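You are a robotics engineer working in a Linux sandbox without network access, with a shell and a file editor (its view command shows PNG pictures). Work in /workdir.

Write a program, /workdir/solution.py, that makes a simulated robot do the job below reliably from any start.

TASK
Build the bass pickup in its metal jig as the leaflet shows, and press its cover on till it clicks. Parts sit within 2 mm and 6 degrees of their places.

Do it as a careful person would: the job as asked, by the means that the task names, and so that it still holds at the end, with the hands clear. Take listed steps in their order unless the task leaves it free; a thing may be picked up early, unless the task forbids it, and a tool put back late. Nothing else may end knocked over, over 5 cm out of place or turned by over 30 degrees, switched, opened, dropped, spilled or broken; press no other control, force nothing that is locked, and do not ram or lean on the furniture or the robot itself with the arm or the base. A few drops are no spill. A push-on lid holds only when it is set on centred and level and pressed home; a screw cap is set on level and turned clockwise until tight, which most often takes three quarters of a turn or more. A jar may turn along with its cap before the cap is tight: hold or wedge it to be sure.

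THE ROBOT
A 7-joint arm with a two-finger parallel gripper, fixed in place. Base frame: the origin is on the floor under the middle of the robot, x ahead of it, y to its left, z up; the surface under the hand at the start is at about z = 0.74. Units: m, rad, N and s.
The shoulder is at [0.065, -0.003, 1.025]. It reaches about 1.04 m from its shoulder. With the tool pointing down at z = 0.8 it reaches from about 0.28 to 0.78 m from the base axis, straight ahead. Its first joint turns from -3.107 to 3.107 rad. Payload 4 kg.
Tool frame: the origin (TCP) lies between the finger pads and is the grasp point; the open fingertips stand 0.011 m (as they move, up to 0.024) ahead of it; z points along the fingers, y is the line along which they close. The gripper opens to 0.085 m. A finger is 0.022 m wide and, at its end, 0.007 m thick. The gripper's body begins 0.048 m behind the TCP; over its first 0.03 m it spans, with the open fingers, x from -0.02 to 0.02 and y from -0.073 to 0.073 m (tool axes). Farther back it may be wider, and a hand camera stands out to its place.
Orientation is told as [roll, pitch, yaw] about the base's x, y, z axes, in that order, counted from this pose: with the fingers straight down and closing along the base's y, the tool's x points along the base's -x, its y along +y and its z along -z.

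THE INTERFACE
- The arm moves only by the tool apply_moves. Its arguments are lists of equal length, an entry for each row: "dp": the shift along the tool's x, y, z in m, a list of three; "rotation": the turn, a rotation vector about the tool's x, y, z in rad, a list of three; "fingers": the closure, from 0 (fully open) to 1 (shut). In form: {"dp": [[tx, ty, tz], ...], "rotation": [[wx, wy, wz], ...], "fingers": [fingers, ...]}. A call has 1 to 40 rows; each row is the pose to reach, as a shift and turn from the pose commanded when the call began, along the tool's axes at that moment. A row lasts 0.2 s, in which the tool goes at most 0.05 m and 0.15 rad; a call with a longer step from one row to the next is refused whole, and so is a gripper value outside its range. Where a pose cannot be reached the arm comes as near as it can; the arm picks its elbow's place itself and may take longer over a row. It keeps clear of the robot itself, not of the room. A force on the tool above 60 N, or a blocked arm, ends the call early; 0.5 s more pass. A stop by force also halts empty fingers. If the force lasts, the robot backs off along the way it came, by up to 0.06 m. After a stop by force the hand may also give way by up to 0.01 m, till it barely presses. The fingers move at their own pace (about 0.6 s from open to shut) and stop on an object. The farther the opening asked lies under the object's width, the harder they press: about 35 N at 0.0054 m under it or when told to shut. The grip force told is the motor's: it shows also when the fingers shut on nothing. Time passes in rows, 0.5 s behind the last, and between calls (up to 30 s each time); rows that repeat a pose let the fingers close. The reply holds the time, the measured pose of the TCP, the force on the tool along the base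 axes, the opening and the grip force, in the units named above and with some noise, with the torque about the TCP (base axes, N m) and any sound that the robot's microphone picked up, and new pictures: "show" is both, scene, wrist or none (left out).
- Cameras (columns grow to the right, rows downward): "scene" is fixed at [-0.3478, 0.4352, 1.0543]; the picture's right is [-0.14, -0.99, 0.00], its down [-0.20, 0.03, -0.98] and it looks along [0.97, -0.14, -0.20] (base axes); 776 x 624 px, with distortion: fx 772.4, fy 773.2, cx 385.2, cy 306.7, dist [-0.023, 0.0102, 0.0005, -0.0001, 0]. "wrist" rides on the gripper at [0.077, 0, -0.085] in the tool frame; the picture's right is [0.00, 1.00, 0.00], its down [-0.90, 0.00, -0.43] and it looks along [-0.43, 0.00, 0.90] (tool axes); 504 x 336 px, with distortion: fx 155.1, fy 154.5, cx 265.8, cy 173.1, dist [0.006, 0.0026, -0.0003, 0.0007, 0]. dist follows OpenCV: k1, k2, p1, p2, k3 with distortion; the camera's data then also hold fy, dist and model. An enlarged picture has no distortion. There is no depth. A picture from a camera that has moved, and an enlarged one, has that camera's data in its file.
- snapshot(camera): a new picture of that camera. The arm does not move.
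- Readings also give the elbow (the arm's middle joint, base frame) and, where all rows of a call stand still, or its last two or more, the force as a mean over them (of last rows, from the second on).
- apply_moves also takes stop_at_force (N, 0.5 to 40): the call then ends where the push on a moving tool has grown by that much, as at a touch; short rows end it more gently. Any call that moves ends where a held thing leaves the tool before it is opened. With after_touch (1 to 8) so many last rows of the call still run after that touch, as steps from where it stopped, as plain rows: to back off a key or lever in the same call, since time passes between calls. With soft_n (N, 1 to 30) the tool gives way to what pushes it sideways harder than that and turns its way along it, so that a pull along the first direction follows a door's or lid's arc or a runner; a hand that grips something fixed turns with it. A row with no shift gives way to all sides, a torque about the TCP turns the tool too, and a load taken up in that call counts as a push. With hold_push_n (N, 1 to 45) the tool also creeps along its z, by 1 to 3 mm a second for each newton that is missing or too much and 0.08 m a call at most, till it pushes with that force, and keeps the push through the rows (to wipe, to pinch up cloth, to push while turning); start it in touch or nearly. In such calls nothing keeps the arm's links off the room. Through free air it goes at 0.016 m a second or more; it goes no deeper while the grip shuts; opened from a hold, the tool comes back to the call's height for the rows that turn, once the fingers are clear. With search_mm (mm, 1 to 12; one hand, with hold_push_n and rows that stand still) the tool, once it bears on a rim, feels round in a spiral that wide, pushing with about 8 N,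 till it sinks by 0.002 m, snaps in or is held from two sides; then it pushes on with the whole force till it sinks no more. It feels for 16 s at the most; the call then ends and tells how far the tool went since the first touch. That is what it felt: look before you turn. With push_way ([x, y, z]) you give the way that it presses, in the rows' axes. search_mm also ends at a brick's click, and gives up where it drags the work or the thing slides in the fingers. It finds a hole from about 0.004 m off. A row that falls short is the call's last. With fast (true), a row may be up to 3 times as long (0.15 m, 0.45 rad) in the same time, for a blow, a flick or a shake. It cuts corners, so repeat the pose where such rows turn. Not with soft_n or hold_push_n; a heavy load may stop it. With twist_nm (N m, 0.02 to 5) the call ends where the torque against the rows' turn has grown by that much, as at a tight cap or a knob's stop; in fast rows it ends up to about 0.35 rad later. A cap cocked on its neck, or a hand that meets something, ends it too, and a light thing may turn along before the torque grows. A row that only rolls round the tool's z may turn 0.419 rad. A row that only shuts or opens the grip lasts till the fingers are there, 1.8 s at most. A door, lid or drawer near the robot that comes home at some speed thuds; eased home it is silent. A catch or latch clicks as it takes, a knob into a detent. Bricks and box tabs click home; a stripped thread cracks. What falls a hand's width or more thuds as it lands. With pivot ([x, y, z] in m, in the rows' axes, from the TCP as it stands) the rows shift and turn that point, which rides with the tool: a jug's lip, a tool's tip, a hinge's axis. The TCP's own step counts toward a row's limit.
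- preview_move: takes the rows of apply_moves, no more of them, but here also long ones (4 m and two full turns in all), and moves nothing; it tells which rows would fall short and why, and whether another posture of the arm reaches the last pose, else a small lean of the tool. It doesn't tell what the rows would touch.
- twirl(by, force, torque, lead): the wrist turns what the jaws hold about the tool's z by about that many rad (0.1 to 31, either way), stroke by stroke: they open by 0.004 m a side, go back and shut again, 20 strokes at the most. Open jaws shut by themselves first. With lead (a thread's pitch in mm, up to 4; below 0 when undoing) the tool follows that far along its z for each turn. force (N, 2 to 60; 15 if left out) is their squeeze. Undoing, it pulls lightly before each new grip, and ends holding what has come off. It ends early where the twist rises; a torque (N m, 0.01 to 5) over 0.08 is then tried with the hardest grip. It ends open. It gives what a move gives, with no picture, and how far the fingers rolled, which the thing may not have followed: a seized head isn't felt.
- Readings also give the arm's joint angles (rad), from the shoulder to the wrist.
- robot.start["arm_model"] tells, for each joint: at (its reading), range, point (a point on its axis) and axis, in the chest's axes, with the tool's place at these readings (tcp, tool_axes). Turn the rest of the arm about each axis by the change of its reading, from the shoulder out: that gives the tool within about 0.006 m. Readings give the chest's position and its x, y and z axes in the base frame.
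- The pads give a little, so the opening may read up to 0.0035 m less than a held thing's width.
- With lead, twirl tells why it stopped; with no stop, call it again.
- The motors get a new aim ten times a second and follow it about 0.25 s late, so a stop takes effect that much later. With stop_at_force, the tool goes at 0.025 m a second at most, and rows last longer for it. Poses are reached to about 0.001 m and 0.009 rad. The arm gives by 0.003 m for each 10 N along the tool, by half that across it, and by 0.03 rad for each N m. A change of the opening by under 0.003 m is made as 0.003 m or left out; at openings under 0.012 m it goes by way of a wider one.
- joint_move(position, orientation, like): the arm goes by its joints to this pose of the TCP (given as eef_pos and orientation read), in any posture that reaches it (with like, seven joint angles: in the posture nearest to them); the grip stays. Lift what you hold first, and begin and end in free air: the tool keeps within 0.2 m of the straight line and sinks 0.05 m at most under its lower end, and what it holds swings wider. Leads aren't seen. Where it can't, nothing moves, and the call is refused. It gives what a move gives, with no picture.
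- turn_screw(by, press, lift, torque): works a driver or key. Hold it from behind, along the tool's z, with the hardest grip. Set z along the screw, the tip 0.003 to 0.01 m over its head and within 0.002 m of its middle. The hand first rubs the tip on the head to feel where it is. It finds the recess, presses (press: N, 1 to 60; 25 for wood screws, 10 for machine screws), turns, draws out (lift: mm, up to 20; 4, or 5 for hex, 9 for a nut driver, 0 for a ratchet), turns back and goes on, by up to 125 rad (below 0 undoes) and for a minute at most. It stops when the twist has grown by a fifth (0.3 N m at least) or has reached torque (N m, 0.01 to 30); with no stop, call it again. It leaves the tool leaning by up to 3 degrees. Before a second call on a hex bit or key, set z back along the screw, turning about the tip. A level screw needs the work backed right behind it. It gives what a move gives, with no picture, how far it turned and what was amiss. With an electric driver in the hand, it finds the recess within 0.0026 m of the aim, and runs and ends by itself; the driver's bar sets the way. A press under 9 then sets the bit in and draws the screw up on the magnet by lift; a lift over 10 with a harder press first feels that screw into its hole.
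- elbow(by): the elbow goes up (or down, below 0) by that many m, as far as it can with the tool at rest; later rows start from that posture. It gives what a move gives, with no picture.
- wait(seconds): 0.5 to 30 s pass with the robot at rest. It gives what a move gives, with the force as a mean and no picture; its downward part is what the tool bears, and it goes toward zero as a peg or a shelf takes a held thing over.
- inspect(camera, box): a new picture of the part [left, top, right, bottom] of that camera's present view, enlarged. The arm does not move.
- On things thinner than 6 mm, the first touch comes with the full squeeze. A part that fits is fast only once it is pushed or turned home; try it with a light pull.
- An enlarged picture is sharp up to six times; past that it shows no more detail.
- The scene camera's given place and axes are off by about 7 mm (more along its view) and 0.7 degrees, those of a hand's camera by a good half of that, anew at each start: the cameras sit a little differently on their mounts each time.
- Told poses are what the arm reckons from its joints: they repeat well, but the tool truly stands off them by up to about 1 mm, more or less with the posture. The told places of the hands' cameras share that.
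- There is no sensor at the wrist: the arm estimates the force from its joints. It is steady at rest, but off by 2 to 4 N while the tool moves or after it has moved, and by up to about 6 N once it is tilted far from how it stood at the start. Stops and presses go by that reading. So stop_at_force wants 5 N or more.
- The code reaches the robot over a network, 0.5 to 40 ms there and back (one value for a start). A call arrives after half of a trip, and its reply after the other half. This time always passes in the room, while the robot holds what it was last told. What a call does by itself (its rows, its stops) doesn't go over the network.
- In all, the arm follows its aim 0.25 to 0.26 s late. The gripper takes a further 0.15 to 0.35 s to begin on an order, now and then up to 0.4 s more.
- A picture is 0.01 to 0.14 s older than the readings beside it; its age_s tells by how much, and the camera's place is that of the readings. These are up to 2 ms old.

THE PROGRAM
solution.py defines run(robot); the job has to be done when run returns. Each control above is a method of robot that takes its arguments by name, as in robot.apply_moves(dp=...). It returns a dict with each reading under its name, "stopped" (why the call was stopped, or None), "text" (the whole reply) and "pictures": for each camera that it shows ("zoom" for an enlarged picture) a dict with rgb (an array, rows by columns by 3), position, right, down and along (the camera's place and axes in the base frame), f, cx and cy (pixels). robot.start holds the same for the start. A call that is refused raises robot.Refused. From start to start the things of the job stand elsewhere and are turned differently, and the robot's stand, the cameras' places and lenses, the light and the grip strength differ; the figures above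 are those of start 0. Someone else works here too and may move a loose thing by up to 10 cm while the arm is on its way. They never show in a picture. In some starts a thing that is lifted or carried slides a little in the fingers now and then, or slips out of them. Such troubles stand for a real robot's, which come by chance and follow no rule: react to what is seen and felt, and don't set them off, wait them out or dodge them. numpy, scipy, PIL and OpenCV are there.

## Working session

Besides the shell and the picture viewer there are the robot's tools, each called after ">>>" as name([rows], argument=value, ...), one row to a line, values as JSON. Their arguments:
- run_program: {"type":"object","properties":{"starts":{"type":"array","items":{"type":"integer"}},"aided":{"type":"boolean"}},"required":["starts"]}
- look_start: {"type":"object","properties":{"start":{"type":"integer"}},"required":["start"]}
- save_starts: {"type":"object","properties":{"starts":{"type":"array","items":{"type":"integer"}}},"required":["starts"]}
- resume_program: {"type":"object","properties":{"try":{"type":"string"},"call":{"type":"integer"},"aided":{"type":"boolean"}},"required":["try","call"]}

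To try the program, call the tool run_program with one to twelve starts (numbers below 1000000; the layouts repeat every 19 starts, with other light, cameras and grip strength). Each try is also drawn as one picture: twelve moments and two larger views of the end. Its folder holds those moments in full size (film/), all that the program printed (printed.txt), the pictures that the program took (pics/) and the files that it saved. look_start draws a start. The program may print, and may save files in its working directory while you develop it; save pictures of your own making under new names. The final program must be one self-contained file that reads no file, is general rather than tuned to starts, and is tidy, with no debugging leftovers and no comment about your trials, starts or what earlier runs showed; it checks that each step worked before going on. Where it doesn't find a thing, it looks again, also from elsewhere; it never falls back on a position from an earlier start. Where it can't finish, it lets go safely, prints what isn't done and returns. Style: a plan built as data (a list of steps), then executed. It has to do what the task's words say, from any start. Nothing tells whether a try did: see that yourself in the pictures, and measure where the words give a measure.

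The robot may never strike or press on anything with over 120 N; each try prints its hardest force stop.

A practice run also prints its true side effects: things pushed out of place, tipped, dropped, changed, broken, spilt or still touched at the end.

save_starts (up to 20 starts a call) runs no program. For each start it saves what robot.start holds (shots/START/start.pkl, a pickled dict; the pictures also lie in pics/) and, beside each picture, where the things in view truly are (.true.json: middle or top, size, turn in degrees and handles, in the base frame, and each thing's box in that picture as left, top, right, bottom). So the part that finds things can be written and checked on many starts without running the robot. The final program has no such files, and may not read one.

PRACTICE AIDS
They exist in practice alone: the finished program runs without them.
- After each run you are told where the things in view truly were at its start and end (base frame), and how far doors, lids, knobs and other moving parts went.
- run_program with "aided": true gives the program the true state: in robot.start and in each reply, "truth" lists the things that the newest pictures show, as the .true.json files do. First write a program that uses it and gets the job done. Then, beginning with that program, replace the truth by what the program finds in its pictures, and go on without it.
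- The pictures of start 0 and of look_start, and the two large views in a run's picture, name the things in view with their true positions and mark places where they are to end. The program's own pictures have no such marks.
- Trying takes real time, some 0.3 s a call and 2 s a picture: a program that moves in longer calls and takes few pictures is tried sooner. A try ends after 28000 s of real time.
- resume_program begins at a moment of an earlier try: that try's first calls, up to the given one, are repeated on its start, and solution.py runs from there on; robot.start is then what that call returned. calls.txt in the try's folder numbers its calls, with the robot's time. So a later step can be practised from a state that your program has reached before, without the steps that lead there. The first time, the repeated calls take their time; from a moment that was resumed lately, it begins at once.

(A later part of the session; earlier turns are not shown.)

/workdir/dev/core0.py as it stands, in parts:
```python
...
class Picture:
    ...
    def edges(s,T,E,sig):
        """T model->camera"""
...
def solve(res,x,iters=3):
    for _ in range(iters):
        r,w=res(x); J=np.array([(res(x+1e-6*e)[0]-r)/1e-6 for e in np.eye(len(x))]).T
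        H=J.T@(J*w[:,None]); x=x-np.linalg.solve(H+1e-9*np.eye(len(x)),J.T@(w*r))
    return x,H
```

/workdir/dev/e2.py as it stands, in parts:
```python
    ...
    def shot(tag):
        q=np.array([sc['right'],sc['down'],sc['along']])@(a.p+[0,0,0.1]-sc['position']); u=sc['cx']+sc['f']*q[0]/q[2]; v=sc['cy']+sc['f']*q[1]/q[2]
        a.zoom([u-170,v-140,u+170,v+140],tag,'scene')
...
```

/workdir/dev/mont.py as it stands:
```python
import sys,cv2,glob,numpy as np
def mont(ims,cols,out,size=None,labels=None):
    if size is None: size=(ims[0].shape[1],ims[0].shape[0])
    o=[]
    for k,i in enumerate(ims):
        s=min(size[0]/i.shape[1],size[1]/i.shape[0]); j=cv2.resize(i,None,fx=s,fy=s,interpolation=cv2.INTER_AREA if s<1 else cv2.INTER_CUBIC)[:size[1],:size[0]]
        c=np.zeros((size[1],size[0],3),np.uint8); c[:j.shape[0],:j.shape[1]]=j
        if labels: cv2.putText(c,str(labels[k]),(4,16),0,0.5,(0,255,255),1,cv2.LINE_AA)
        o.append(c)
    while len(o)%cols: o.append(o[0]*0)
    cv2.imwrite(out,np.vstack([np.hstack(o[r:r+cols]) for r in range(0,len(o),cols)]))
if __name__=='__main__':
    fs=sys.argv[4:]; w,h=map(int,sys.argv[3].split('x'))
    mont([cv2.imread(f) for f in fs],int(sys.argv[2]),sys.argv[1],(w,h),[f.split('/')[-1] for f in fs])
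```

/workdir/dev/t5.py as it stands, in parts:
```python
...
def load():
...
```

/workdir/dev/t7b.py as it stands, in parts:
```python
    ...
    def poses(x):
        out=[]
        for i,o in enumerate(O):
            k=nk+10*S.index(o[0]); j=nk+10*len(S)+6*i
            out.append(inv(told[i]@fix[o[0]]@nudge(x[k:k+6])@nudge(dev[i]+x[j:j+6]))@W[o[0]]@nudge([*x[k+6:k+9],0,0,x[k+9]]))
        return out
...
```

View /workdir/v/a.png

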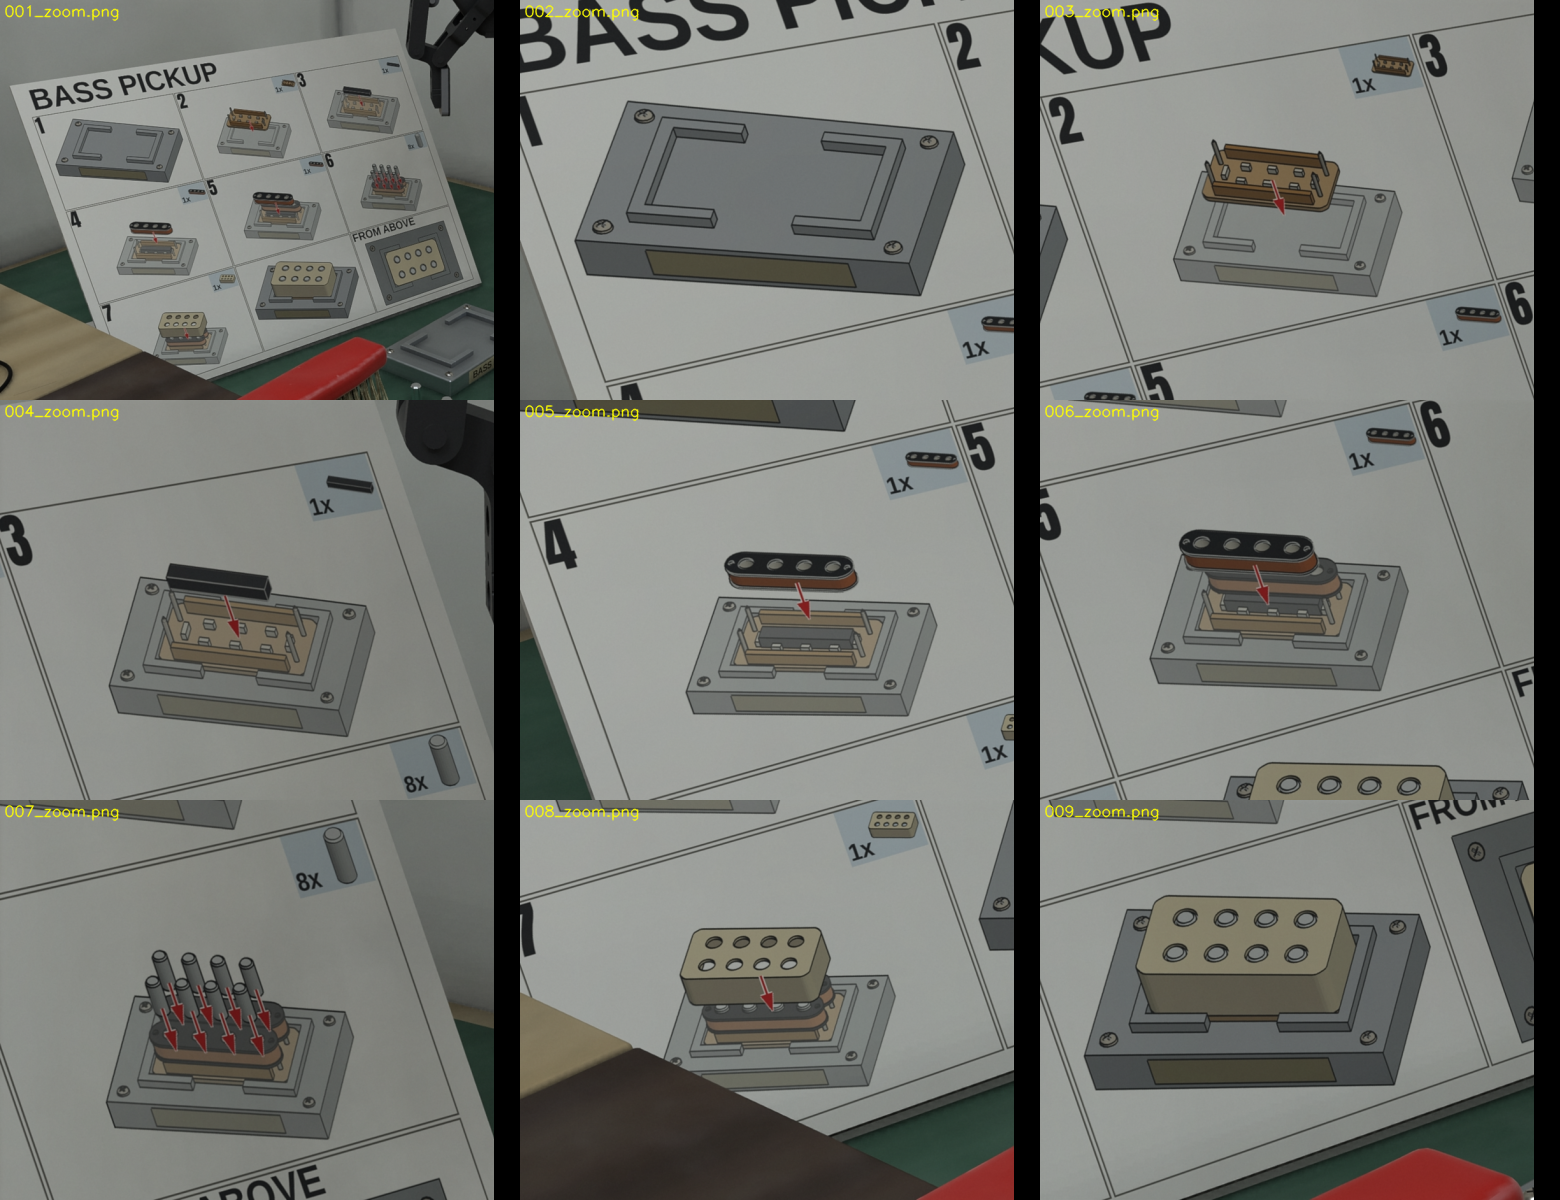

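View /workdir/v/b.png

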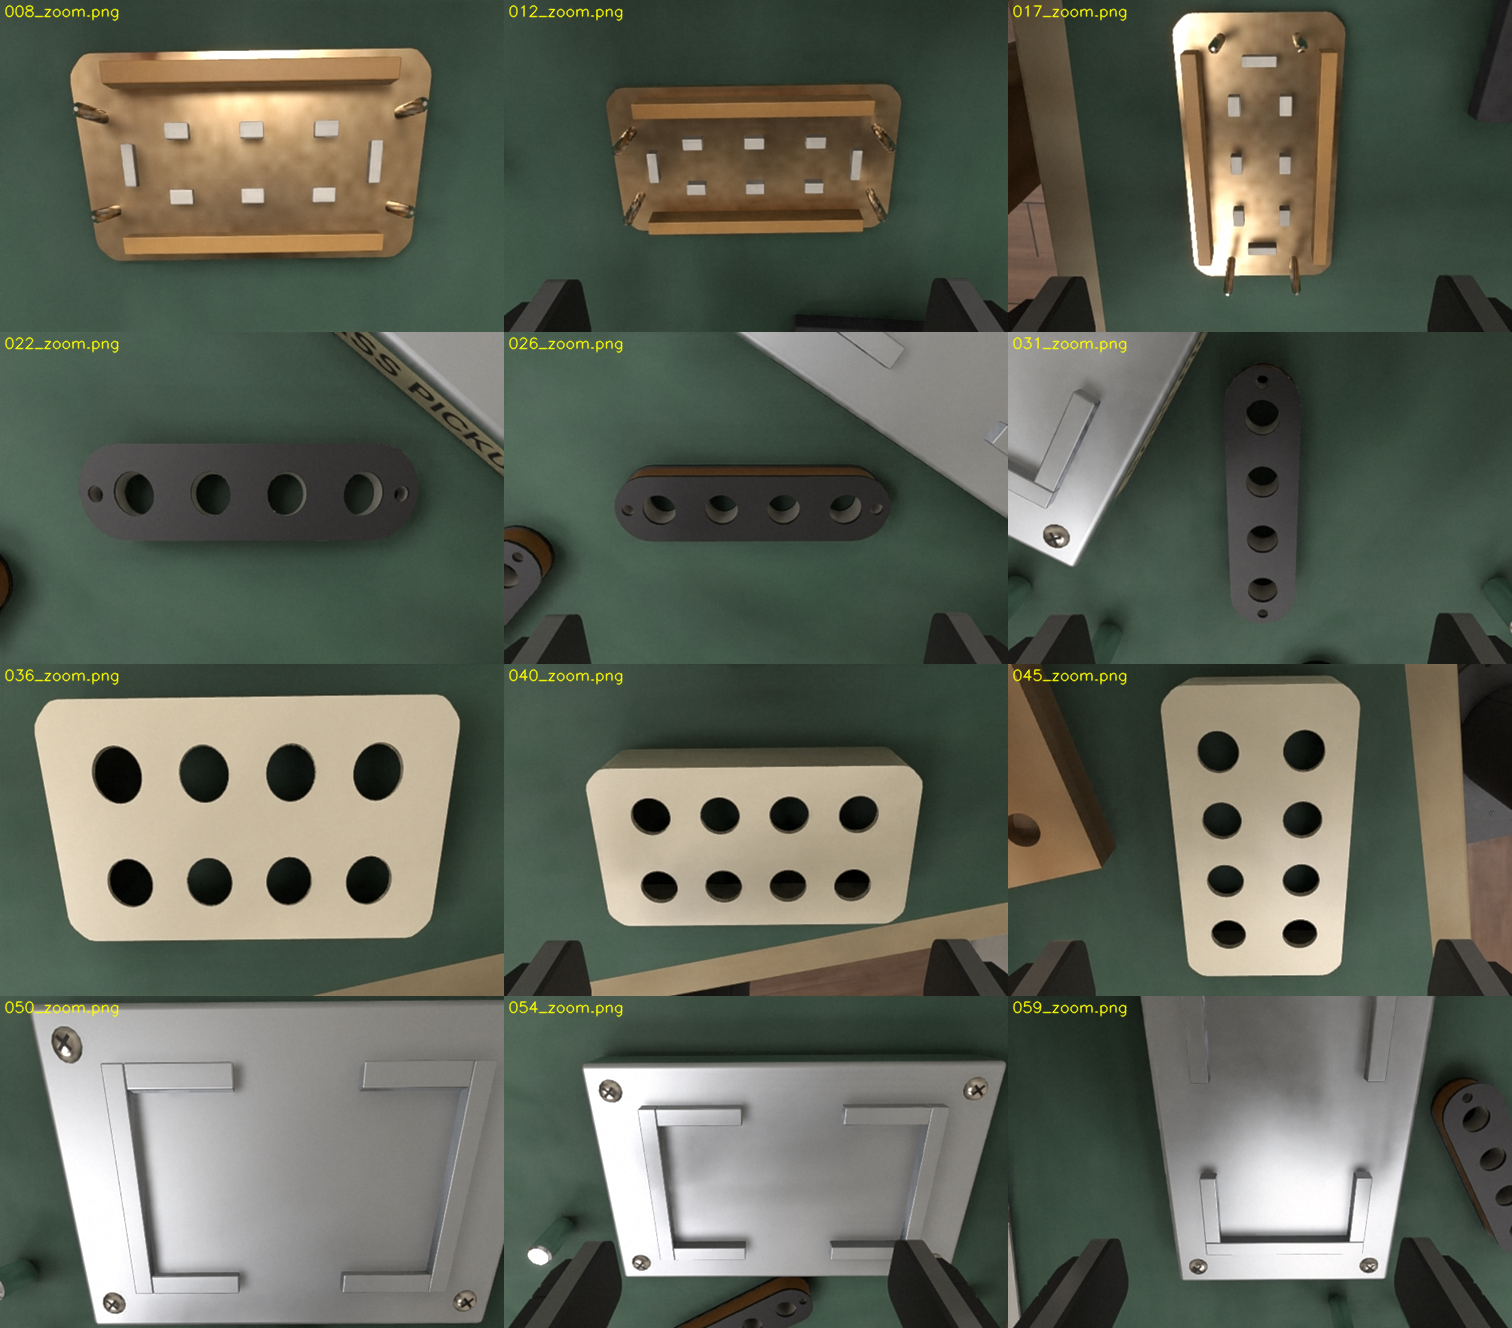

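```bash
mkdir -p /workdir/dev/src && cd /workdir/dev/src && cat > a_geometry.py <<'E'
"""Builds a bass pickup in its jig, in the leaflet's order, and presses the cover on till it clicks.

The wrist camera surveys the mat and is calibrated on the jig. Parts are found by fitting their edges
to its pictures. Each one is picked up, measured in the fingers, lined up with what is already in the
jig, set in under a force limit and checked before the next one. Lengths are in metres, except for the
drawings of the parts and of the hand, which are in millimetres.
"""
import itertools
from dataclasses import dataclass

import cv2
import numpy as np
from numpy.linalg import inv, norm
from scipy import ndimage
from scipy.spatial.transform import Rotation

MM = 1e-3
DEG = np.pi / 180
SIDES = (1, -1)


class Trouble(Exception):
    """Something did not go as it should."""


# ---------------------------------------------------------------- poses and boxes

def frame(xyz=(0, 0, 0), turn=(0, 0, 0)):
    """The pose at xyz, turned by a rotation vector."""
    pose = np.eye(4)
    pose[:3, :3] = cv2.Rodrigues(np.array(turn, float))[0]
    pose[:3, 3] = xyz
    return pose


def spin(yaw):
    return frame(turn=(0, 0, yaw))


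def rise(height):
    return frame((0, 0, height))


def to_pose(vector):
    return frame(vector[:3], vector[3:6])


def to_vector(pose):
    return np.r_[pose[:3, 3], Rotation.from_matrix(pose[:3, :3]).as_rotvec()]


def carry(pose, points):
    return np.asarray(points) @ pose[:3, :3].T + pose[:3, 3]


def wrap(angle):
    return (angle + np.pi) % (2 * np.pi) - np.pi


def heading(pose):
    return np.arctan2(pose[1, 0], pose[0, 0])


def slant(pose):
    """The angle between a pose's z axis and the vertical."""
    return np.arccos(min(1.0, abs(pose[2, 2])))


def apart(a, b):
    """The horizontal distance between two poses."""
    return norm(a[:2, 3] - b[:2, 3])


def box(x, y, z):
    """A box as its lowest and highest corner, from three spans in mm."""
    return np.sort(np.array([x, y, z], float), axis=1).T * MM


def corners(bounds):
    return np.array(list(itertools.product(*np.transpose(bounds))))


def skin(boxes, spacing):
    """Points all over the faces of some boxes."""
    points = []
    for low, high in boxes:
        ticks = [np.linspace(a, b, int((b - a) / spacing) + 2) for a, b in zip(low, high)]
        grid = np.stack(np.meshgrid(*ticks), -1).reshape(-1, 3)
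        points.append(grid[(np.isclose(grid, low) | np.isclose(grid, high)).any(1)])
    return np.vstack(points)


def box_distance(boxes, points):
    """The least distance from some points to some boxes; below zero where one is inside."""
    beyond = np.maximum(boxes[:, None, 0] - points, points - boxes[:, None, 1])
    return (norm(np.maximum(beyond, 0), axis=2) + np.minimum(beyond.max(2), 0)).min(initial=1.0)


def screened(boxes, eye, points):
    """For each point, whether one of the boxes stands between it and the eye."""
    rays = points - eye + 1e-12
    cuts = (boxes[:, :, None] - eye) / rays
    enter, leave = cuts.min(1).max(2), cuts.max(1).min(2)
    return ((enter < leave) & (enter > 0) & (enter < 0.995)).any(0)


def least_squares(residuals, size, rounds=2):
    """Gauss-Newton from zero; residuals(x) gives the residuals and their weights."""
    x = np.zeros(size)
    for _ in range(rounds):
        error, weight = residuals(x)
        slope = np.array([residuals(x + 1e-6 * axis)[0] - error for axis in np.eye(size)]).T / 1e-6
        x = x - np.linalg.solve(slope.T @ (slope * weight[:, None]), slope.T @ (weight * error))
    return x


# ---------------------------------------------------------------- drawings of the parts
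# A part's origin is the middle of its foot and its x axis runs along it. An edge is a row of
# points, each with the edge's direction there.

def line(a, b, count):
    a, b = np.array(a, float), np.array(b, float)
    along = (np.arange(count)[:, None] + 0.5) / count
    return np.c_[(a + along * (b - a)) * MM, np.tile((b - a) / norm(b - a), (count, 1))]


def arc(x, y, z, radius, count, start=0, end=360):
    angle = (start + (np.arange(count) + 0.5) / count * (end - start)) * DEG
    cos, sin = np.cos(angle), np.sin(angle)
    return np.c_[np.c_[x + radius * cos, y + radius * sin, z + 0 * cos] * MM, -sin, cos, 0 * cos]


def rectangle(x, y, z, half_x, half_y, count_x, count_y, corner=0.7):
    a, b = half_x - corner, half_y - corner
    return np.vstack([line((x + s * a, y + s * half_y, z), (x - s * a, y + s * half_y, z), count_x) for s in SIDES]
                     + [line((x + s * half_x, y - s * b, z), (x + s * half_x, y + s * b, z), count_y) for s in SIDES])


class Shape:
    """A kind of thing: its size, its edges, the boxes that make it up, and how it is gripped."""

    def __init__(self, name, size, edges, boxes=None, grip=None, hold=0.0):
        self.name = name
        self.size = np.array(size) * MM
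        self.edges = np.vstack(edges)
        self.bounds = box((-size[0] / 2, size[0] / 2), (-size[1] / 2, size[1] / 2), (0, size[2]))
        self.boxes = np.array(boxes or [self.bounds])
        self.skin = skin(self.boxes, 4 * MM)
        self.grip = (grip or size[1]) * MM      # between the pads
        self.hold = hold * MM                   # of the fingertips over its foot


COLUMNS = (-28.5, -9.5, 9.5, 28.5)
ROW = 11.1
JIG_TOP = 18.0


def jig_edges():
    rail = JIG_TOP + 5
    yield rectangle(0, 0, JIG_TOP - 1.22, 69.71, 44.81, 30, 20, 3)
    for i, j in itertools.product(SIDES, SIDES):
        yield arc(i * 60.89, j * 35.94, JIG_TOP + 0.76, 3.99, 12)
        yield line((i * 17.24, j * 26.4, rail), (i * 17.24, j * 29.8, rail), 3)
        for x, y in ((45.55, 25.44), (51.03, 30.79)):
            yield line((i * x, 0, rail), (i * x, j * (y - 1), rail), 8)
            yield line((i * 18.2, j * y, rail), (i * (x - 1), j * y, rail), 10)


def baseplate_edges():
    yield rectangle(0, 0, 2, 45, 24.75, 20, 12, 8)
    for s in SIDES:
        yield rectangle(0, s * 19.64, 10, 35, 2.28, 16, 2)
        yield rectangle(s * 32.07, 0, 5.9, 1.47, 4.98, 2, 8)
        for x in (-19, 0, 19):
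            yield rectangle(x, s * 7.74, 5.9, 2.96, 1.78, 5, 2)


def bobbin_edges():
    for s in SIDES:
        yield line((s * 31.2, s * 10.7, 12), (-s * 31.2, s * 10.7, 12), 24)
        yield arc(s * 31.2, 0, 12, 10.7, 12, -90 * s, 180 - 90 * s)
        yield arc(s * 38, 0, 12, 1.8, 8)
    for x in COLUMNS:
        yield arc(x, 0, 12, 4.91, 20)


JIG = Shape("jig", (140, 90, JIG_TOP), list(jig_edges()),
            [box((-70, 70), (-45, 45), (0, JIG_TOP - 1.5))])
BLOCK = Shape("pole block", (150, 72, 16), [rectangle(0, 0, 16, 75, 36, 40, 20, 2)])
BASEPLATE = Shape("baseplate", (90, 49.5, 22), list(baseplate_edges()),
                  [box((-44, 44), (-24.5, 24.5), (0, 2))]
                  + [box((-35, 35), (s * 17.4, s * 21.9), (2, 10)) for s in SIDES]
                  + [box((i * 36.5, i * 39.5), (j * 9.6, j * 12.6), (2, 22)) for i in SIDES for j in SIDES],
                  grip=43.8, hold=4)
BAR = Shape("ferrite bar", (60, 10.6, 8), [rectangle(0, 0, 8, 30, 5.3, 30, 8)], hold=3)
BOBBIN = Shape("bobbin", (83.8, 21.4, 12), list(bobbin_edges()),
               [box((-34, 34), (-10.7, 10.7), (0, 12)), box((-41.9, 41.9), (-6, 6), (0, 12))], hold=6)
POLE = Shape("pole piece", (9.5, 9.5, 22), [arc(0, 0, 21.2, 4.75, 32)], hold=13)
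COVER = Shape("cover", (89.7, 49.4, 22),
              [rectangle(0, 0, 22, 44.85, 24.7, 24, 12, 8)]
              + [arc(x, s * ROW, 22, 5.28, 16) for x in COLUMNS for s in SIDES], hold=9)


@dataclass(eq=False)
class Thing:
    shape: Shape
    pose: np.ndarray


# ---------------------------------------------------------------- drawing of the hand

FULL_OPENING = 0.085
FINGERS_DOWN = np.diag([-1.0, 1.0, -1.0, 1.0])


def tip_reach(opening):
    """How far the fingertips stand ahead of the TCP; they swing forward as they shut."""
    return np.sqrt(0.0575 ** 2 - (opening / 2 - 0.0055) ** 2) - 0.033


def hand_boxes(opening):
    pad, tip = opening / 2 / MM, tip_reach(opening) / MM
    boxes = [box((-20, 20), (-40, 40), (-110, -48)), box((-46, 46), (-46, 46), (-300, -110)),
             box((-38, 38), (-38, 38), (-110, -68)), box((-58, 100), (-17, 17), (-115, -72)),
             box((0, 80), (-46, 46), (-160, -135))]
    for s in SIDES:
        boxes += [box((-11, 11), (s * pad, s * (pad + 7)), (tip - 6, tip)),
                  box((-11, 11), (s * pad, s * (pad + 13)), (tip - 38, tip - 6)),
                  box((-20, 20), (s * pad, s * (63 + pad / 4)), (-110, tip - 38))]
    return np.array(boxes)

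E
cat > b_picture.py <<'E'

# ---------------------------------------------------------------- pictures

def told_pose(shot):
    """The camera's pose that comes with a picture."""
    axes = np.transpose([shot["right"], shot["down"], shot["along"]])
    return frame(shot["position"], Rotation.from_matrix(axes).as_rotvec())


class Picture:
    """A picture from the wrist camera, with the pose and opening that the hand had."""

    def __init__(self, shot, arm):
        self.arm, self.tool, self.opening = arm, arm.pose, arm.opening
        self.rgb, self.f = shot["rgb"], shot["f"]
        self.centre = np.array([shot["cx"], shot["cy"]]) - 0.5
        self.size = np.array(self.rgb.shape[1::-1])
        r, g, b = cv2.split(cv2.GaussianBlur(np.sqrt(self.rgb.astype(np.float32) + 4), (0, 0), 0.8))
        tones = cv2.merge([(r + g + b) / 3, 1.5 * (g - r), g - b])
        self.slopes = [cv2.Scharr(tones, -1, dx, 1 - dx, scale=1 / 32) for dx in (1, 0)]

    @property
    def camera(self):
        return self.tool @ self.arm.mount

    def pixels(self, seen):
        """The pixels of points given in the camera's frame."""
        return self.centre + self.f * seen[..., :2] / np.maximum(seen[..., 2:], 1e-4)

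    def project(self, points):
        return self.pixels(carry(inv(self.camera), points))

    def shows(self, points, blockers=()):
        """For each point, whether it is in the picture and not behind the hand or one of the blockers."""
        pixels, eye = self.project(points), self.camera[:3, 3]
        shown = ((pixels > 3) & (pixels < self.size - 4)).all(1)
        hand = hand_boxes(self.opening) + [[-MM / 2], [MM / 2]]
        solids = [(self.tool, hand[hand[:, 1, 0] < 0.04])] + [(t.pose, t.shape.boxes) for t in blockers]
        for pose, boxes in solids:
            back = inv(pose)
            shown &= ~screened(boxes, carry(back, eye), carry(back, points))
        return shown

    def match(self, seen_from, edges, scale):
        """Looks across each edge point for the picture's edge, within about scale metres.

        Gives the pixels found, the edges' normals, and how clear each edge is (0 to 1)."""
        seen = carry(seen_from, edges[:, :3])
        pixels = self.pixels(seen)
        along = self.pixels(carry(seen_from, edges[:, :3] + 1e-4 * edges[:, 3:])) - pixels
        along /= norm(along, axis=1, keepdims=True) + 1e-12
        normal = along[:, ::-1] * [1, -1]
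        spread = np.clip(scale * self.f / np.median(seen[:, 2]), 0.7, 20)
        steps = np.arange(-np.ceil(2.5 * spread), np.ceil(2.5 * spread) + 0.1, 0.5)
        probes = (pixels[:, None] + steps[:, None] * normal[:, None]).astype(np.float32)
        gx, gy = (cv2.remap(slope, probes, None, cv2.INTER_LINEAR) for slope in self.slopes)
        across, lengthwise = (norm(gx * way[:, :1, None] + gy * way[:, 1:, None], axis=2) for way in (normal, along))
        left, middle, right = across[:, :-2], across[:, 1:-1], across[:, 2:]
        peak = (middle >= left) & (middle > right) & (middle > 2 * lengthwise[:, 1:-1])
        clear = peak * middle ** 2 / (middle ** 2 + 0.15 ** 2)
        best = np.arange(len(edges)), (clear * np.exp(-0.5 * (steps[1:-1] / spread) ** 2)).argmax(1)
        bend = np.maximum(2 * middle[best] - left[best] - right[best], 1e-6)
        shift = steps[1:-1][best[1]] + np.clip(0.25 * (right[best] - left[best]) / bend, -0.5, 0.5)
        return pixels + shift[:, None] * normal, normal, clear[best]

    def misfit(self, seen_from, edges, matched, scale):
        """How far, in metres, each edge point lies from its match, and the weight that it deserves."""
        pixels, normal, clear = matched
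        seen = carry(seen_from, edges[:, :3])
        pixel = abs(seen[:, 2].mean()) / self.f
        error = ((self.pixels(seen) - pixels) * normal).sum(1) * pixel
        return error, clear / (1 + (error / (0.6 * max(scale, 0.7 * pixel))) ** 2)

    def agreement(self, pose, edges, scale=0.25 * MM):
        """How well each edge point of a thing at this pose is borne out (0 to 1)."""
        seen_from = inv(self.camera) @ pose
        return self.misfit(seen_from, edges, self.match(seen_from, edges, scale), 2 * scale)[1]


EDGE_NOISE = 0.4 * MM
FINE = (0.6 * MM, 0.4 * MM, 0.25 * MM, 0.2 * MM)
COARSE = (2 * MM, 1.4 * MM, 0.9 * MM) + FINE


def slack(x, y, z, roll, pitch, yaw):
    """How far a pose may be from its guess, along and about its own axes, in mm and degrees."""
    return np.array([x * MM, y * MM, z * MM, roll * DEG, pitch * DEG, yaw * DEG]) + 1e-6


def fit(pictures, edges, guess, leeway, scales=FINE, blockers=()):
    """Moves a guessed pose till the edges lie on the pictures'. Gives it, and the share that do."""
    views = [(p, edges[p.shows(carry(guess, edges[:, :3]), blockers)]) for p in pictures]
    views = [(p, inv(p.camera) @ guess, shown) for p, shown in views if len(shown) >= 8]
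    if not views:
        return guess, 0.0
    moved = np.zeros(6)
    for scale in scales:
        matches = [p.match(seen_from @ to_pose(moved), shown, scale) for p, seen_from, shown in views]

        def residuals(x):
            step = to_pose(moved + x)
            errors, weights = zip(*(p.misfit(seen_from @ step, shown, matched, scale)
                                    for (p, seen_from, shown), matched in zip(views, matches)))
            return (np.r_[np.concatenate(errors) / EDGE_NOISE, (moved + x) / leeway],
                    np.r_[np.concatenate(weights), np.ones(6)])

        moved = moved + least_squares(residuals, 6)
    pose = guess @ to_pose(moved)
    return pose, np.concatenate([p.agreement(pose, shown) for p, _, shown in views]).mean()


def best_guess(picture, edges, guesses, scale, blockers=()):
    """Of some poses, the one whose edges lie best on the picture's."""
    shown = edges[picture.shows(carry(guesses[len(guesses) // 2], edges[:, :3]), blockers)]
    shown = shown[::len(shown) // 100 + 1]
    if len(shown) < 8:
        return guesses[len(guesses) // 2]
    return max(guesses, key=lambda pose: picture.agreement(pose, shown, scale).sum())


def shifted(pose, span, step):
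    """The poses on a grid around one, in its own xy plane."""
    ticks = np.arange(-span, span + 1e-9, step)
    return [pose @ frame((x, y, 0)) for x in ticks for y in ticks]

E
cat > c_arm.py <<'E'

# ---------------------------------------------------------------- the arm

SHOULDER = np.array([0.06, 0.0, 1.025])
WRIST_BEHIND_TCP = 0.3095
REACH = 0.72
ROLL_LIMIT = 2.55


def posture(tool):
    """A tool pose as place, lean and yaw; the yaw is counted as the last joint would wind to it."""
    axis = np.cross([0, 0, -1.0], tool[:3, 2])
    lean = axis / np.sinc(slant(tool) / np.pi)
    yaw = heading(frame(turn=-lean) @ tool @ FINGERS_DOWN)
    return np.r_[tool[:3, 3], lean[:2], neutral_yaw(tool) + wrap(yaw - neutral_yaw(tool))]


def from_posture(p):
    return frame(p[:3], (p[3], p[4], 0)) @ spin(p[5]) @ FINGERS_DOWN


def wrist_centre(tool):
    return carry(tool, (0, 0, -WRIST_BEHIND_TCP))


def neutral_yaw(tool):
    """The yaw at which the last joint is in the middle of its range, with the tool at this place."""
    x, y, _ = wrist_centre(tool)
    return np.arctan2(y, x) - np.pi


def reachable(tool):
    return (0.33 < norm(wrist_centre(tool) - SHOULDER) < REACH
            and abs(posture(tool)[5] - neutral_yaw(tool)) < ROLL_LIMIT)


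def between(start, end, stride, turn=0.12):
    """Evenly spaced tool poses from one to another, without the first."""
    a, b = posture(start), posture(end)
    count = int(max(norm((b - a)[:3]) / stride, (norm((b - a)[3:5]) + abs((b - a)[5])) / turn)) + 1
    return [from_posture(a + (b - a) * (i + 1) / count) for i in range(count)]


class Arm:
    """Moves the hand and takes pictures with its camera."""

    def __init__(self, robot):
        self.robot = robot
        self.closure = 0.0
        self.clicks = 0
        self.take_readings(robot.start)
        self.lens = robot.start["pictures"]["wrist"]
        self.mount = inv(self.pose) @ told_pose(self.lens)

    def take_readings(self, reply):
        turn = Rotation.from_euler("xyz", reply["orientation"]).as_rotvec()
        self.pose = frame(reply["eef_pos"], turn) @ FINGERS_DOWN
        self.opening = max(reply["width"], 0.0)
        self.force = np.array(reply["wrist_force"])
        self.stopped = reply["stopped"]
        self.clicks += "click" in reply["text"].lower()

    def send(self, rows, **options):
        """Goes through tool poses, one to a row, till the last one or a stop."""
        for first in range(0, len(rows), 40):
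            moves = np.array([to_vector(inv(self.pose) @ row) for row in rows[first:first + 40]])
            self.take_readings(self.robot.apply_moves(dp=moves[:, :3].tolist(), rotation=moves[:, 3:].tolist(),
                                                      fingers=[self.closure] * len(moves), **options))
            if self.stopped:
                return

    def move(self, *stations, stride=0.035, **options):
        """Goes in straight lines through some tool poses, pausing at each."""
        rows = [self.pose]
        for station in stations:
            rows += between(rows[-1], station, stride) + [station]
        self.send(rows[1:], **options)

    def set_opening(self, opening):
        self.closure = float(np.clip(1 - opening / FULL_OPENING, 0, 1))
        self.send([self.pose] * 3)

    def look(self, points=None):
        """A picture that just takes in the points, or else the whole view."""
        full = np.array(self.lens["rgb"].shape[1::-1], float)
        low, high = np.zeros(2), full
        if points is not None:
            seen = carry(inv(self.pose @ self.mount), points)
            pixels = self.lens["f"] * seen[:, :2] / np.maximum(seen[:, 2:], 0.01) + [self.lens["cx"], self.lens["cy"]]
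            low, high = np.clip(pixels.min(0), 0, full), np.clip(pixels.max(0), 0, full)
        size = full * np.clip(((high - low + 6) / full).max(), 1 / 6, 1)
        corner = np.clip((low + high - size) / 2, 0, full - size)
        reply = self.robot.inspect(camera="wrist", box=[int(edge) for edge in (*corner, *(corner + size))])
        return Picture(reply["pictures"]["zoom"], self)

E
cd /workdir; python3 - <<'E'
import pickle,numpy as np
L=pickle.load(open('runs/005_start7/log.pkl','rb'))
for l in L[1:4]:
    print(l['tag'],{k:v for k,v in l['pic'].items() if k!='rgb'},l.get('box'))
E
```

```text
over0 {'position': array([0.4216, 0.3983, 1.1343]), 'right': array([ 0.7069, -0.7073, -0.0027]), 'down': array([-0.6373, -0.6386,  0.4311]), 'along': array([-0.3067, -0.3031, -0.9023]), 'f': 155.1, 'cx': 265.8, 'cy': 173.1, 'fy': 154.5, 'dist': array([ 0.006 ,  0.0026, -0.0003,  0.0007,  0.    ]), 'model': 'radial', 'age_s': 0.088} None
tile0a {'position': array([0.4216, 0.3983, 1.1343]), 'right': array([ 0.7069, -0.7073, -0.0027]), 'down': array([-0.6373, -0.6386,  0.4311]), 'along': array([-0.3067, -0.3031, -0.9023]), 'f': 431.5, 'cx': 251.7, 'cy': 420.9, 'age_s': 0.098} [np.float64(176.22852775483176), np.float64(21.560457422053517), np.float64(356.22852775483176), np.float64(141.5604574220535)]
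tile0b {'position': array([0.4216, 0.3983, 1.1343]), 'right': array([ 0.7069, -0.7073, -0.0026]), 'down': array([-0.6373, -0.6386,  0.4311]), 'along': array([-0.3066, -0.3031, -0.9023]), 'f': 458.0, 'cx': 251.5, 'cy': 177.8, 'age_s': 0.074} [np.float64(182.26769292054257), np.float64(113.00378045936486), np.float64(350.2676929205426), np.float64(225.00378045936486)]
```

```bash
cd /workdir/dev/src && cat > d_calib.py <<'E'

# ---------------------------------------------------------------- calibration

MOUNT_LEEWAY = slack(5, 5, 5, 0.7, 0.7, 0.7)
READING_LEEWAY = slack(0.25, 0.25, 0.25, 0.05, 0.05, 0.05)


def calibrate(arm, jig, pictures):
    """Finds the camera's true place on the hand, and the jig's, from several views of the jig."""
    views = []
    for picture in pictures:
        guess = best_guess(picture, JIG.edges, shifted(jig.pose, 10 * MM, 2 * MM), MM)
        pose, quality = fit([picture], JIG.edges, guess, slack(3, 3, 6, 1, 1, 2), COARSE)
        if quality > 0.35:
            views.append((picture, JIG.edges[picture.shows(carry(pose, JIG.edges[:, :3]))], inv(picture.camera) @ pose))
    if len(views) < 4:
        raise Trouble("the jig is not clear enough in the pictures")

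    def unpack(x):
        mount, pose = arm.mount @ to_pose(x[:6]), jig.pose @ frame(x[6:9], (0, 0, x[9]))
        strays = x[10:].reshape(-1, 6)
        return mount, pose, [inv(view[0].tool @ to_pose(stray) @ mount) @ pose for view, stray in zip(views, strays)]

    leeway = np.r_[MOUNT_LEEWAY, np.ones(4), np.tile(READING_LEEWAY, len(views))]
    found, seen_from = np.zeros(len(leeway)), [view[2] for view in views]
    for scale, tolerance in ((0.3 * MM, 20 * MM), (0.4 * MM, 0.4 * MM), (0.25 * MM, 0.25 * MM), (0.2 * MM, 0.2 * MM)):
        matches = [picture.match(pose, edges, scale) for (picture, edges, _), pose in zip(views, seen_from)]

        def residuals(x):
            errors, weights = zip(*(picture.misfit(pose, edges, matched, tolerance) for (picture, edges, _), pose, matched
                                    in zip(views, unpack(found + x)[2], matches)))
            return (np.r_[np.concatenate(errors) / EDGE_NOISE, (found + x) / leeway],
                    np.r_[np.concatenate(weights), np.ones(len(leeway))])

        found = found + least_squares(residuals, len(leeway), 3)
        seen_from = unpack(found)[2]
    print('strays',np.round(found[10:].reshape(-1,6)*1e3,2).tolist(), 'mount',np.round(found[:6]*1e3,2))  #DBG
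    arm.mount, jig.pose, _ = unpack(found)

E
cat > ../x1.py <<'E'

# ---- experiment
import pickle
np.set_printoptions(precision=2,suppress=True,linewidth=200)
NPIC=[0]
def draw(p,items,name):
    im=cv2.resize(p.rgb[...,::-1],None,fx=1.5,fy=1.5,interpolation=cv2.INTER_CUBIC)
    for edges,pose,bl in items:
        e=edges[p.shows(carry(pose,edges[:,:3]),bl)]
        if len(e)<2: continue
        for u,a in zip(p.project(carry(pose,e[:,:3])),p.agreement(pose,e)):
            cv2.circle(im,tuple(np.round((u*1.5+.25)*16).astype(int)),14,(0,255,0) if a>.5 else (255,0,255),-1,cv2.LINE_AA,4)
    NPIC[0]+=1; cv2.imwrite(f'd{NPIC[0]:03d}_{name}.png',im)
def sv(T):
    v=to_vector(T); return np.r_[v[:3]/MM,v[3:]/DEG]
def run(robot):
    arm=Arm(robot); T=robot.start['truth']; T=T['things'] if isinstance(T,dict) else T
    def things(n,S): return [Thing(S,frame((*t['centre'][:2],.74),(0,0,t['yaw']*DEG))) for t in T if n in t['name']]
    blk=things('block',BLOCK)[0]; jig=Thing(JIG,frame(blk.pose[:3,3],(0,0,-45*DEG))@frame((-.156,.06,0)))
    arm.move(rise(.03)@arm.pose)
    pics=[]
    for yaw,px,py,h in ((0,0,0,.09),(-90,0,0,.09),(-180,0,0,.09),(-180,-20,0,.08),(-180,0,20,.08),(0,0,20,.08),(0,20,0,.08),(0,0,0,.05)):
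        t=jig.pose@rise(.02)@frame(turn=(py*DEG,0,0))@spin(yaw*DEG)@frame(turn=(0,px*DEG,0))@frame((.02,0,h))@FINGERS_DOWN
        print(reachable(t),end=' '); arm.move(t); pics.append(arm.look(carry(jig.pose,corners(JIG.bounds))))
    calibrate(arm,jig,pics); print('jig',sv(jig.pose))
    for p in pics[::3]: draw(p,[(JIG.edges,jig.pose,())],'jig')
    z0=jig.pose[2,3]
    seated=[]
    def assembly():
        E=[JIG.edges]
        for s in seated:
            r=inv(jig.pose)@s.pose; E.append(np.c_[carry(r,s.shape.edges[:,:3]),s.shape.edges[:,3:]@r[:3,:3].T])
        return np.vstack(E)
    def pick(t,hold):
        S=t.shape; op=S.grip+.012
        def tool(): return min((t.pose@rise(hold+tip_reach(S.grip))@spin(a)@FINGERS_DOWN for a in (np.arange(12)*30*DEG if S is POLE else (0,np.pi))),key=lambda g:abs(posture(g)[5]-neutral_yaw(g)-1.0))
        g=tool(); arm.closure=1-op/FULL_OPENING
        up=arm.pose.copy(); up[2,3]=.88; g2=g.copy(); g2[2,3]=.88
        arm.move(up,g2,rise(.04)@g)
        p=arm.look(carry(t.pose,corners(S.bounds*[[1.2,1.3,1]])))
        pose,q=fit([p],S.edges,best_guess(p,S.edges,shifted(t.pose,3*MM,MM),.5*MM),slack(2,2,2 if S is not POLE else 0,.2,.2,2 if S is not POLE else 0),COARSE[1:])
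        print('==',S.name,'seen',sv(inv(t.pose)@pose),round(q,2),'reach',reachable(g)); draw(p,[(S.edges,pose,())],'table')
        t.pose=frame((*pose[:2,3],.74),(0,0,heading(pose))); g=tool()
        arm.move(rise(.025)@g); arm.move(g,stride=.01); print('at',sv(inv(g)@arm.pose),arm.force)
        arm.set_opening(0); print('w',arm.opening,arm.force)
        grip=inv(arm.pose)@t.pose; grip[1,3]=0
        up=arm.pose.copy(); up[2,3]=.86; arm.move(up)
        return grip
    def insert(t,grip,goal,mouth,floor):
        S=t.shape
        for k in range(3):
            tool=min((goal@spin(a)@inv(grip) for a in (0,np.pi)),key=lambda g:abs(posture(g)[5]+45*DEG)) if S is not POLE else None
            if S is POLE:
                grip[:3,:3]=FINGERS_DOWN[:3,:3]; tool=goal@inv(grip)
            if k==0:
                up=tool.copy(); up[2,3]=.86; arm.move(up)
            arm.move(rise(mouth+.003+(.004 if k==0 else 0))@tool,stride=.02)
            t.pose=arm.pose@grip
            p=arm.look(np.r_[carry(t.pose,corners(S.bounds)),carry(goal,corners(S.bounds)*[1.3,1.3,1]+[0,0,mouth if S is POLE else 0]),carry(t.pose,[[0,.03,0],[0,-.03,0]])])
            pose,q=fit([p],S.edges,t.pose,slack(1,1,.5,.5,1,.5) if S is not POLE else slack(1,1,0,0,0,0),COARSE[2:])
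            E=assembly(); reg,q2=fit([p],E,jig.pose,slack(.5,.5,.2,0,0,.1),blockers=[t]+seated)
            print('held',sv(inv(t.pose)@pose),round(q,2),'reg',sv(inv(jig.pose)@reg),round(q2,2),'off',sv(inv(reg@inv(jig.pose)@goal)@pose))
            if k==1: draw(p,[(S.edges,pose,()),(E,reg,[t]+seated)],'hover')
            grip=inv(arm.pose)@pose; fix=reg@inv(jig.pose)
            if k==1: break
        tool=fix@tool
        tipz=(tool@rise(tip_reach(S.grip)))[2,3]-z0-JIG_TOP*MM; rel=max(0,floor-tipz)
        for h in (mouth+.001,mouth-.001,mouth-.003,rel):
            h=max(h,rel)
            arm.move(rise(h)@tool,stride=.0015,stop_at_force=10); print(' h',round(h/MM,1),(arm.pose[:3,3]-(rise(h)@tool)[:3,3])/MM,arm.force,arm.stopped,arm.opening)
            if arm.pose[2,3]-tool[2,3]-h>.0015:
                r=robot.apply_moves(dp=[[0,0,0]]*3,rotation=[[0,0,0]]*3,fingers=[1]*3,hold_push_n=8,search_mm=3); arm.take_readings(r)
                print('search',r['text'][:400].replace('\n',' | '),(arm.pose[:3,3]-tool[:3,3])/MM)
                break
        if S is COVER:
            for h in (-.002,-.004,-.006,-.009):
                arm.move(rise(h)@tool,stride=.0015); print(' press',h,(arm.pose[:3,3]-tool[:3,3])/MM,arm.force,arm.clicks)
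                if arm.clicks: break
            arm.move(tool)
        arm.set_opening(S.grip+.004); arm.move(rise(.03)@arm.pose,stride=.01)
        p=arm.look(carry(jig.pose,corners(box((-55,55),(-35,35),(18,42)))))
        t.pose=goal; reg,q2=fit([p],E,jig.pose,slack(.5,.5,.2,0,0,.1),blockers=[t]+seated)
        g2=reg@inv(jig.pose)@goal
        pose,q=fit([p],S.edges,g2,slack(1,1,2,2,2,1) if S is not POLE else slack(.2,.2,3,0,0,0),COARSE[1:])
        print('seated',sv(inv(g2)@pose),round(q,2),round(q2,2)); draw(p,[(S.edges,pose,()),(E,reg,[t]+seated)],'seated')
        t.pose=jig.pose@inv(reg)@pose; seated.append(t)
    base=things('baseplate',BASEPLATE)[0]
    insert(base,pick(base,.004),jig.pose@rise(JIG_TOP*MM),.005,0)
    B=frame((*base.pose[:2,3],z0+JIG_TOP*MM),(0,0,heading(base.pose)))
    t=things('bar',BAR)[0]; insert(t,pick(t,.003),B@rise(.002),.004,.0064)
    for t,y,h,fl in zip(things('bobbin',BOBBIN),(1,-1),(.004,.007),(.0105,.0225)): insert(t,pick(t,h),B@frame((0,y*ROW*MM,.010)),.012,fl)
    for t,(y,x) in zip(things('steel pole',POLE),itertools.product(SIDES,COLUMNS)): insert(t,pick(t,.013),B@frame((x*MM,y*ROW*MM,.002)),.020,.0225)
    t=things('cover',COVER)[0]; insert(t,pick(t,.009),B@rise(.002),.022,0)
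    arm.move(rise(.1)@arm.pose)
E
cd /workdir && cat dev/src/[a-d]_*.py dev/x1.py > solution.py && python3 -c "import solution" && python3 - <<'E'
import json,glob,numpy as np
for s in range(19):
    T=json.load(open(glob.glob(f'/workdir/shots/{s}/pics/*wrist.true.json')[0]))['things']
    B=[t for t in T if t['name']=='pole block'][0]['centre']
    P=[t for t in T if t['name'] not in('hand brush','pole block')]
    u=[((t['centre'][0]-B[0])-(t['centre'][1]-B[1]))*.7071 for t in P]; v=[((t['centre'][0]-B[0])+(t['centre'][1]-B[1]))*.7071 for t in P]
    print(s,len(P),'maxreach %.3f'%max(np.hypot(t['centre'][0]-.06,t['centre'][1]) for t in P),'u %.3f %.3f v %.3f %.3f'%(min(u),max(u),min(v),max(v)),'B',B[:2])
E
```

```text
0 13 maxreach 0.753 u -0.330 0.130 v -0.138 0.161 B [0.571, 0.324]
1 13 maxreach 0.771 u -0.366 0.093 v -0.161 0.134 B [0.642, 0.253]
2 13 maxreach 0.764 u -0.397 0.137 v -0.168 0.165 B [0.536, 0.359]
3 13 maxreach 0.716 u -0.390 0.049 v -0.129 0.153 B [0.571, 0.253]
4 13 maxreach 0.684 u -0.347 0.107 v -0.152 0.180 B [0.501, 0.253]Traceback (most recent call last):
  File "<stdin>", line 4, in <module>
IndexError: list index out of range
```

>>> run_program(starts=[4], aided=true)

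```text
start 4: the program crashed; ended at 23 s after 17 calls; force stops 0; side effects: none; picture: runs/007_start4/film.png
truly, at the start (base frame, m): brass baseplate middle [0.319, 0.562, 0.751], turned -42.0 degrees; grey ferrite bar middle [0.257, 0.369, 0.744], turned -28.0 degrees; wound bobbin middle [0.366, 0.269, 0.746], turned 127.0 degrees; wound bobbin middle [0.217, 0.424, 0.746], turned 32.0 degrees; steel pole piece middle [0.58, 0.181, 0.751], turned 14.0 degrees; steel pole piece middle [0.407, 0.284, 0.751], turned 22.0 degrees; steel pole piece middle [0.437, 0.156, 0.751], turned -66.0 degrees; steel pole piece middle [0.392, 0.519, 0.751], turned 80.0 degrees; steel pole piece middle [0.627, 0.382, 0.751], turned -121.0 degrees; steel pole piece middle [0.256, 0.312, 0.751], turned -130.0 degrees; steel pole piece middle [0.399, 0.152, 0.751], turned -118.0 degrees; steel pole piece middle [0.28, 0.259, 0.751], turned -108.0 degrees; cream bass pickup cover middle [0.53, 0.457, 0.751], turned 155.0 degrees; hand brush middle [0.05, 0.594, 0.889], turned -43.0 degrees; pole block middle [0.501, 0.253, 0.748], turned -45.0 degrees
truly, at the end (base frame, m): brass baseplate middle [0.319, 0.562, 0.751], turned -42.0 degrees; grey ferrite bar middle [0.257, 0.369, 0.744], turned -28.0 degrees; wound bobbin middle [0.366, 0.269, 0.746], turned 127.0 degrees; wound bobbin middle [0.217, 0.424, 0.746], turned 32.0 degrees; steel pole piece middle [0.58, 0.181, 0.751], turned 14.0 degrees; steel pole piece middle [0.407, 0.284, 0.751], turned 22.0 degrees; steel pole piece middle [0.437, 0.156, 0.751], turned -66.0 degrees; steel pole piece middle [0.392, 0.519, 0.751], turned 80.0 degrees; steel pole piece middle [0.256, 0.312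, 0.751], turned -130.0 degrees; steel pole piece middle [0.399, 0.152, 0.751], turned -118.0 degrees; steel pole piece middle [0.28, 0.259, 0.751], turned -108.0 degrees; cream bass pickup cover middle [0.53, 0.457, 0.751], turned 155.0 degrees; pole block middle [0.501, 0.253, 0.748], turned -45.0 degrees; bass pickup leaflet middle [0.657, 0.566, 0.873], turned -42.0 degrees; hand brush middle [0.05, 0.594, 0.889], turned -43.0 degrees
True True True True True True True True Traceback (most recent call last):
  File "<frozen runpy>", line 203, in _run_module_as_main
  File "<frozen runpy>", line 88, in _run_code
  File "solution.py", line 515, in run
    calibrate(arm,jig,pics); print('jig',sv(jig.pose))
    ~~~~~~~~~^^^^^^^^^^^^^^
  File "solution.py", line 468, in calibrate
    raise Trouble("the jig is not clear enough in the pictures")
<run_path>.Trouble: the jig is not clear enough in the pictures
```

```bash
cd /workdir && python3 dev/mont.py v/a.png 4 400x264 runs/007_start4/pics/*_zoom.png; cat runs/007_start4/calls.txt | cut -c1-200 | head
```

```text
1 1.4 s apply_moves
2 3.7 s apply_moves
3 3.7 s inspect
4 7.2 s apply_moves
5 7.2 s inspect
6 10.8 s apply_moves
7 10.8 s inspect
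8 12.1 s apply_moves
9 12.1 s inspect
10 13.8 s apply_moves
```

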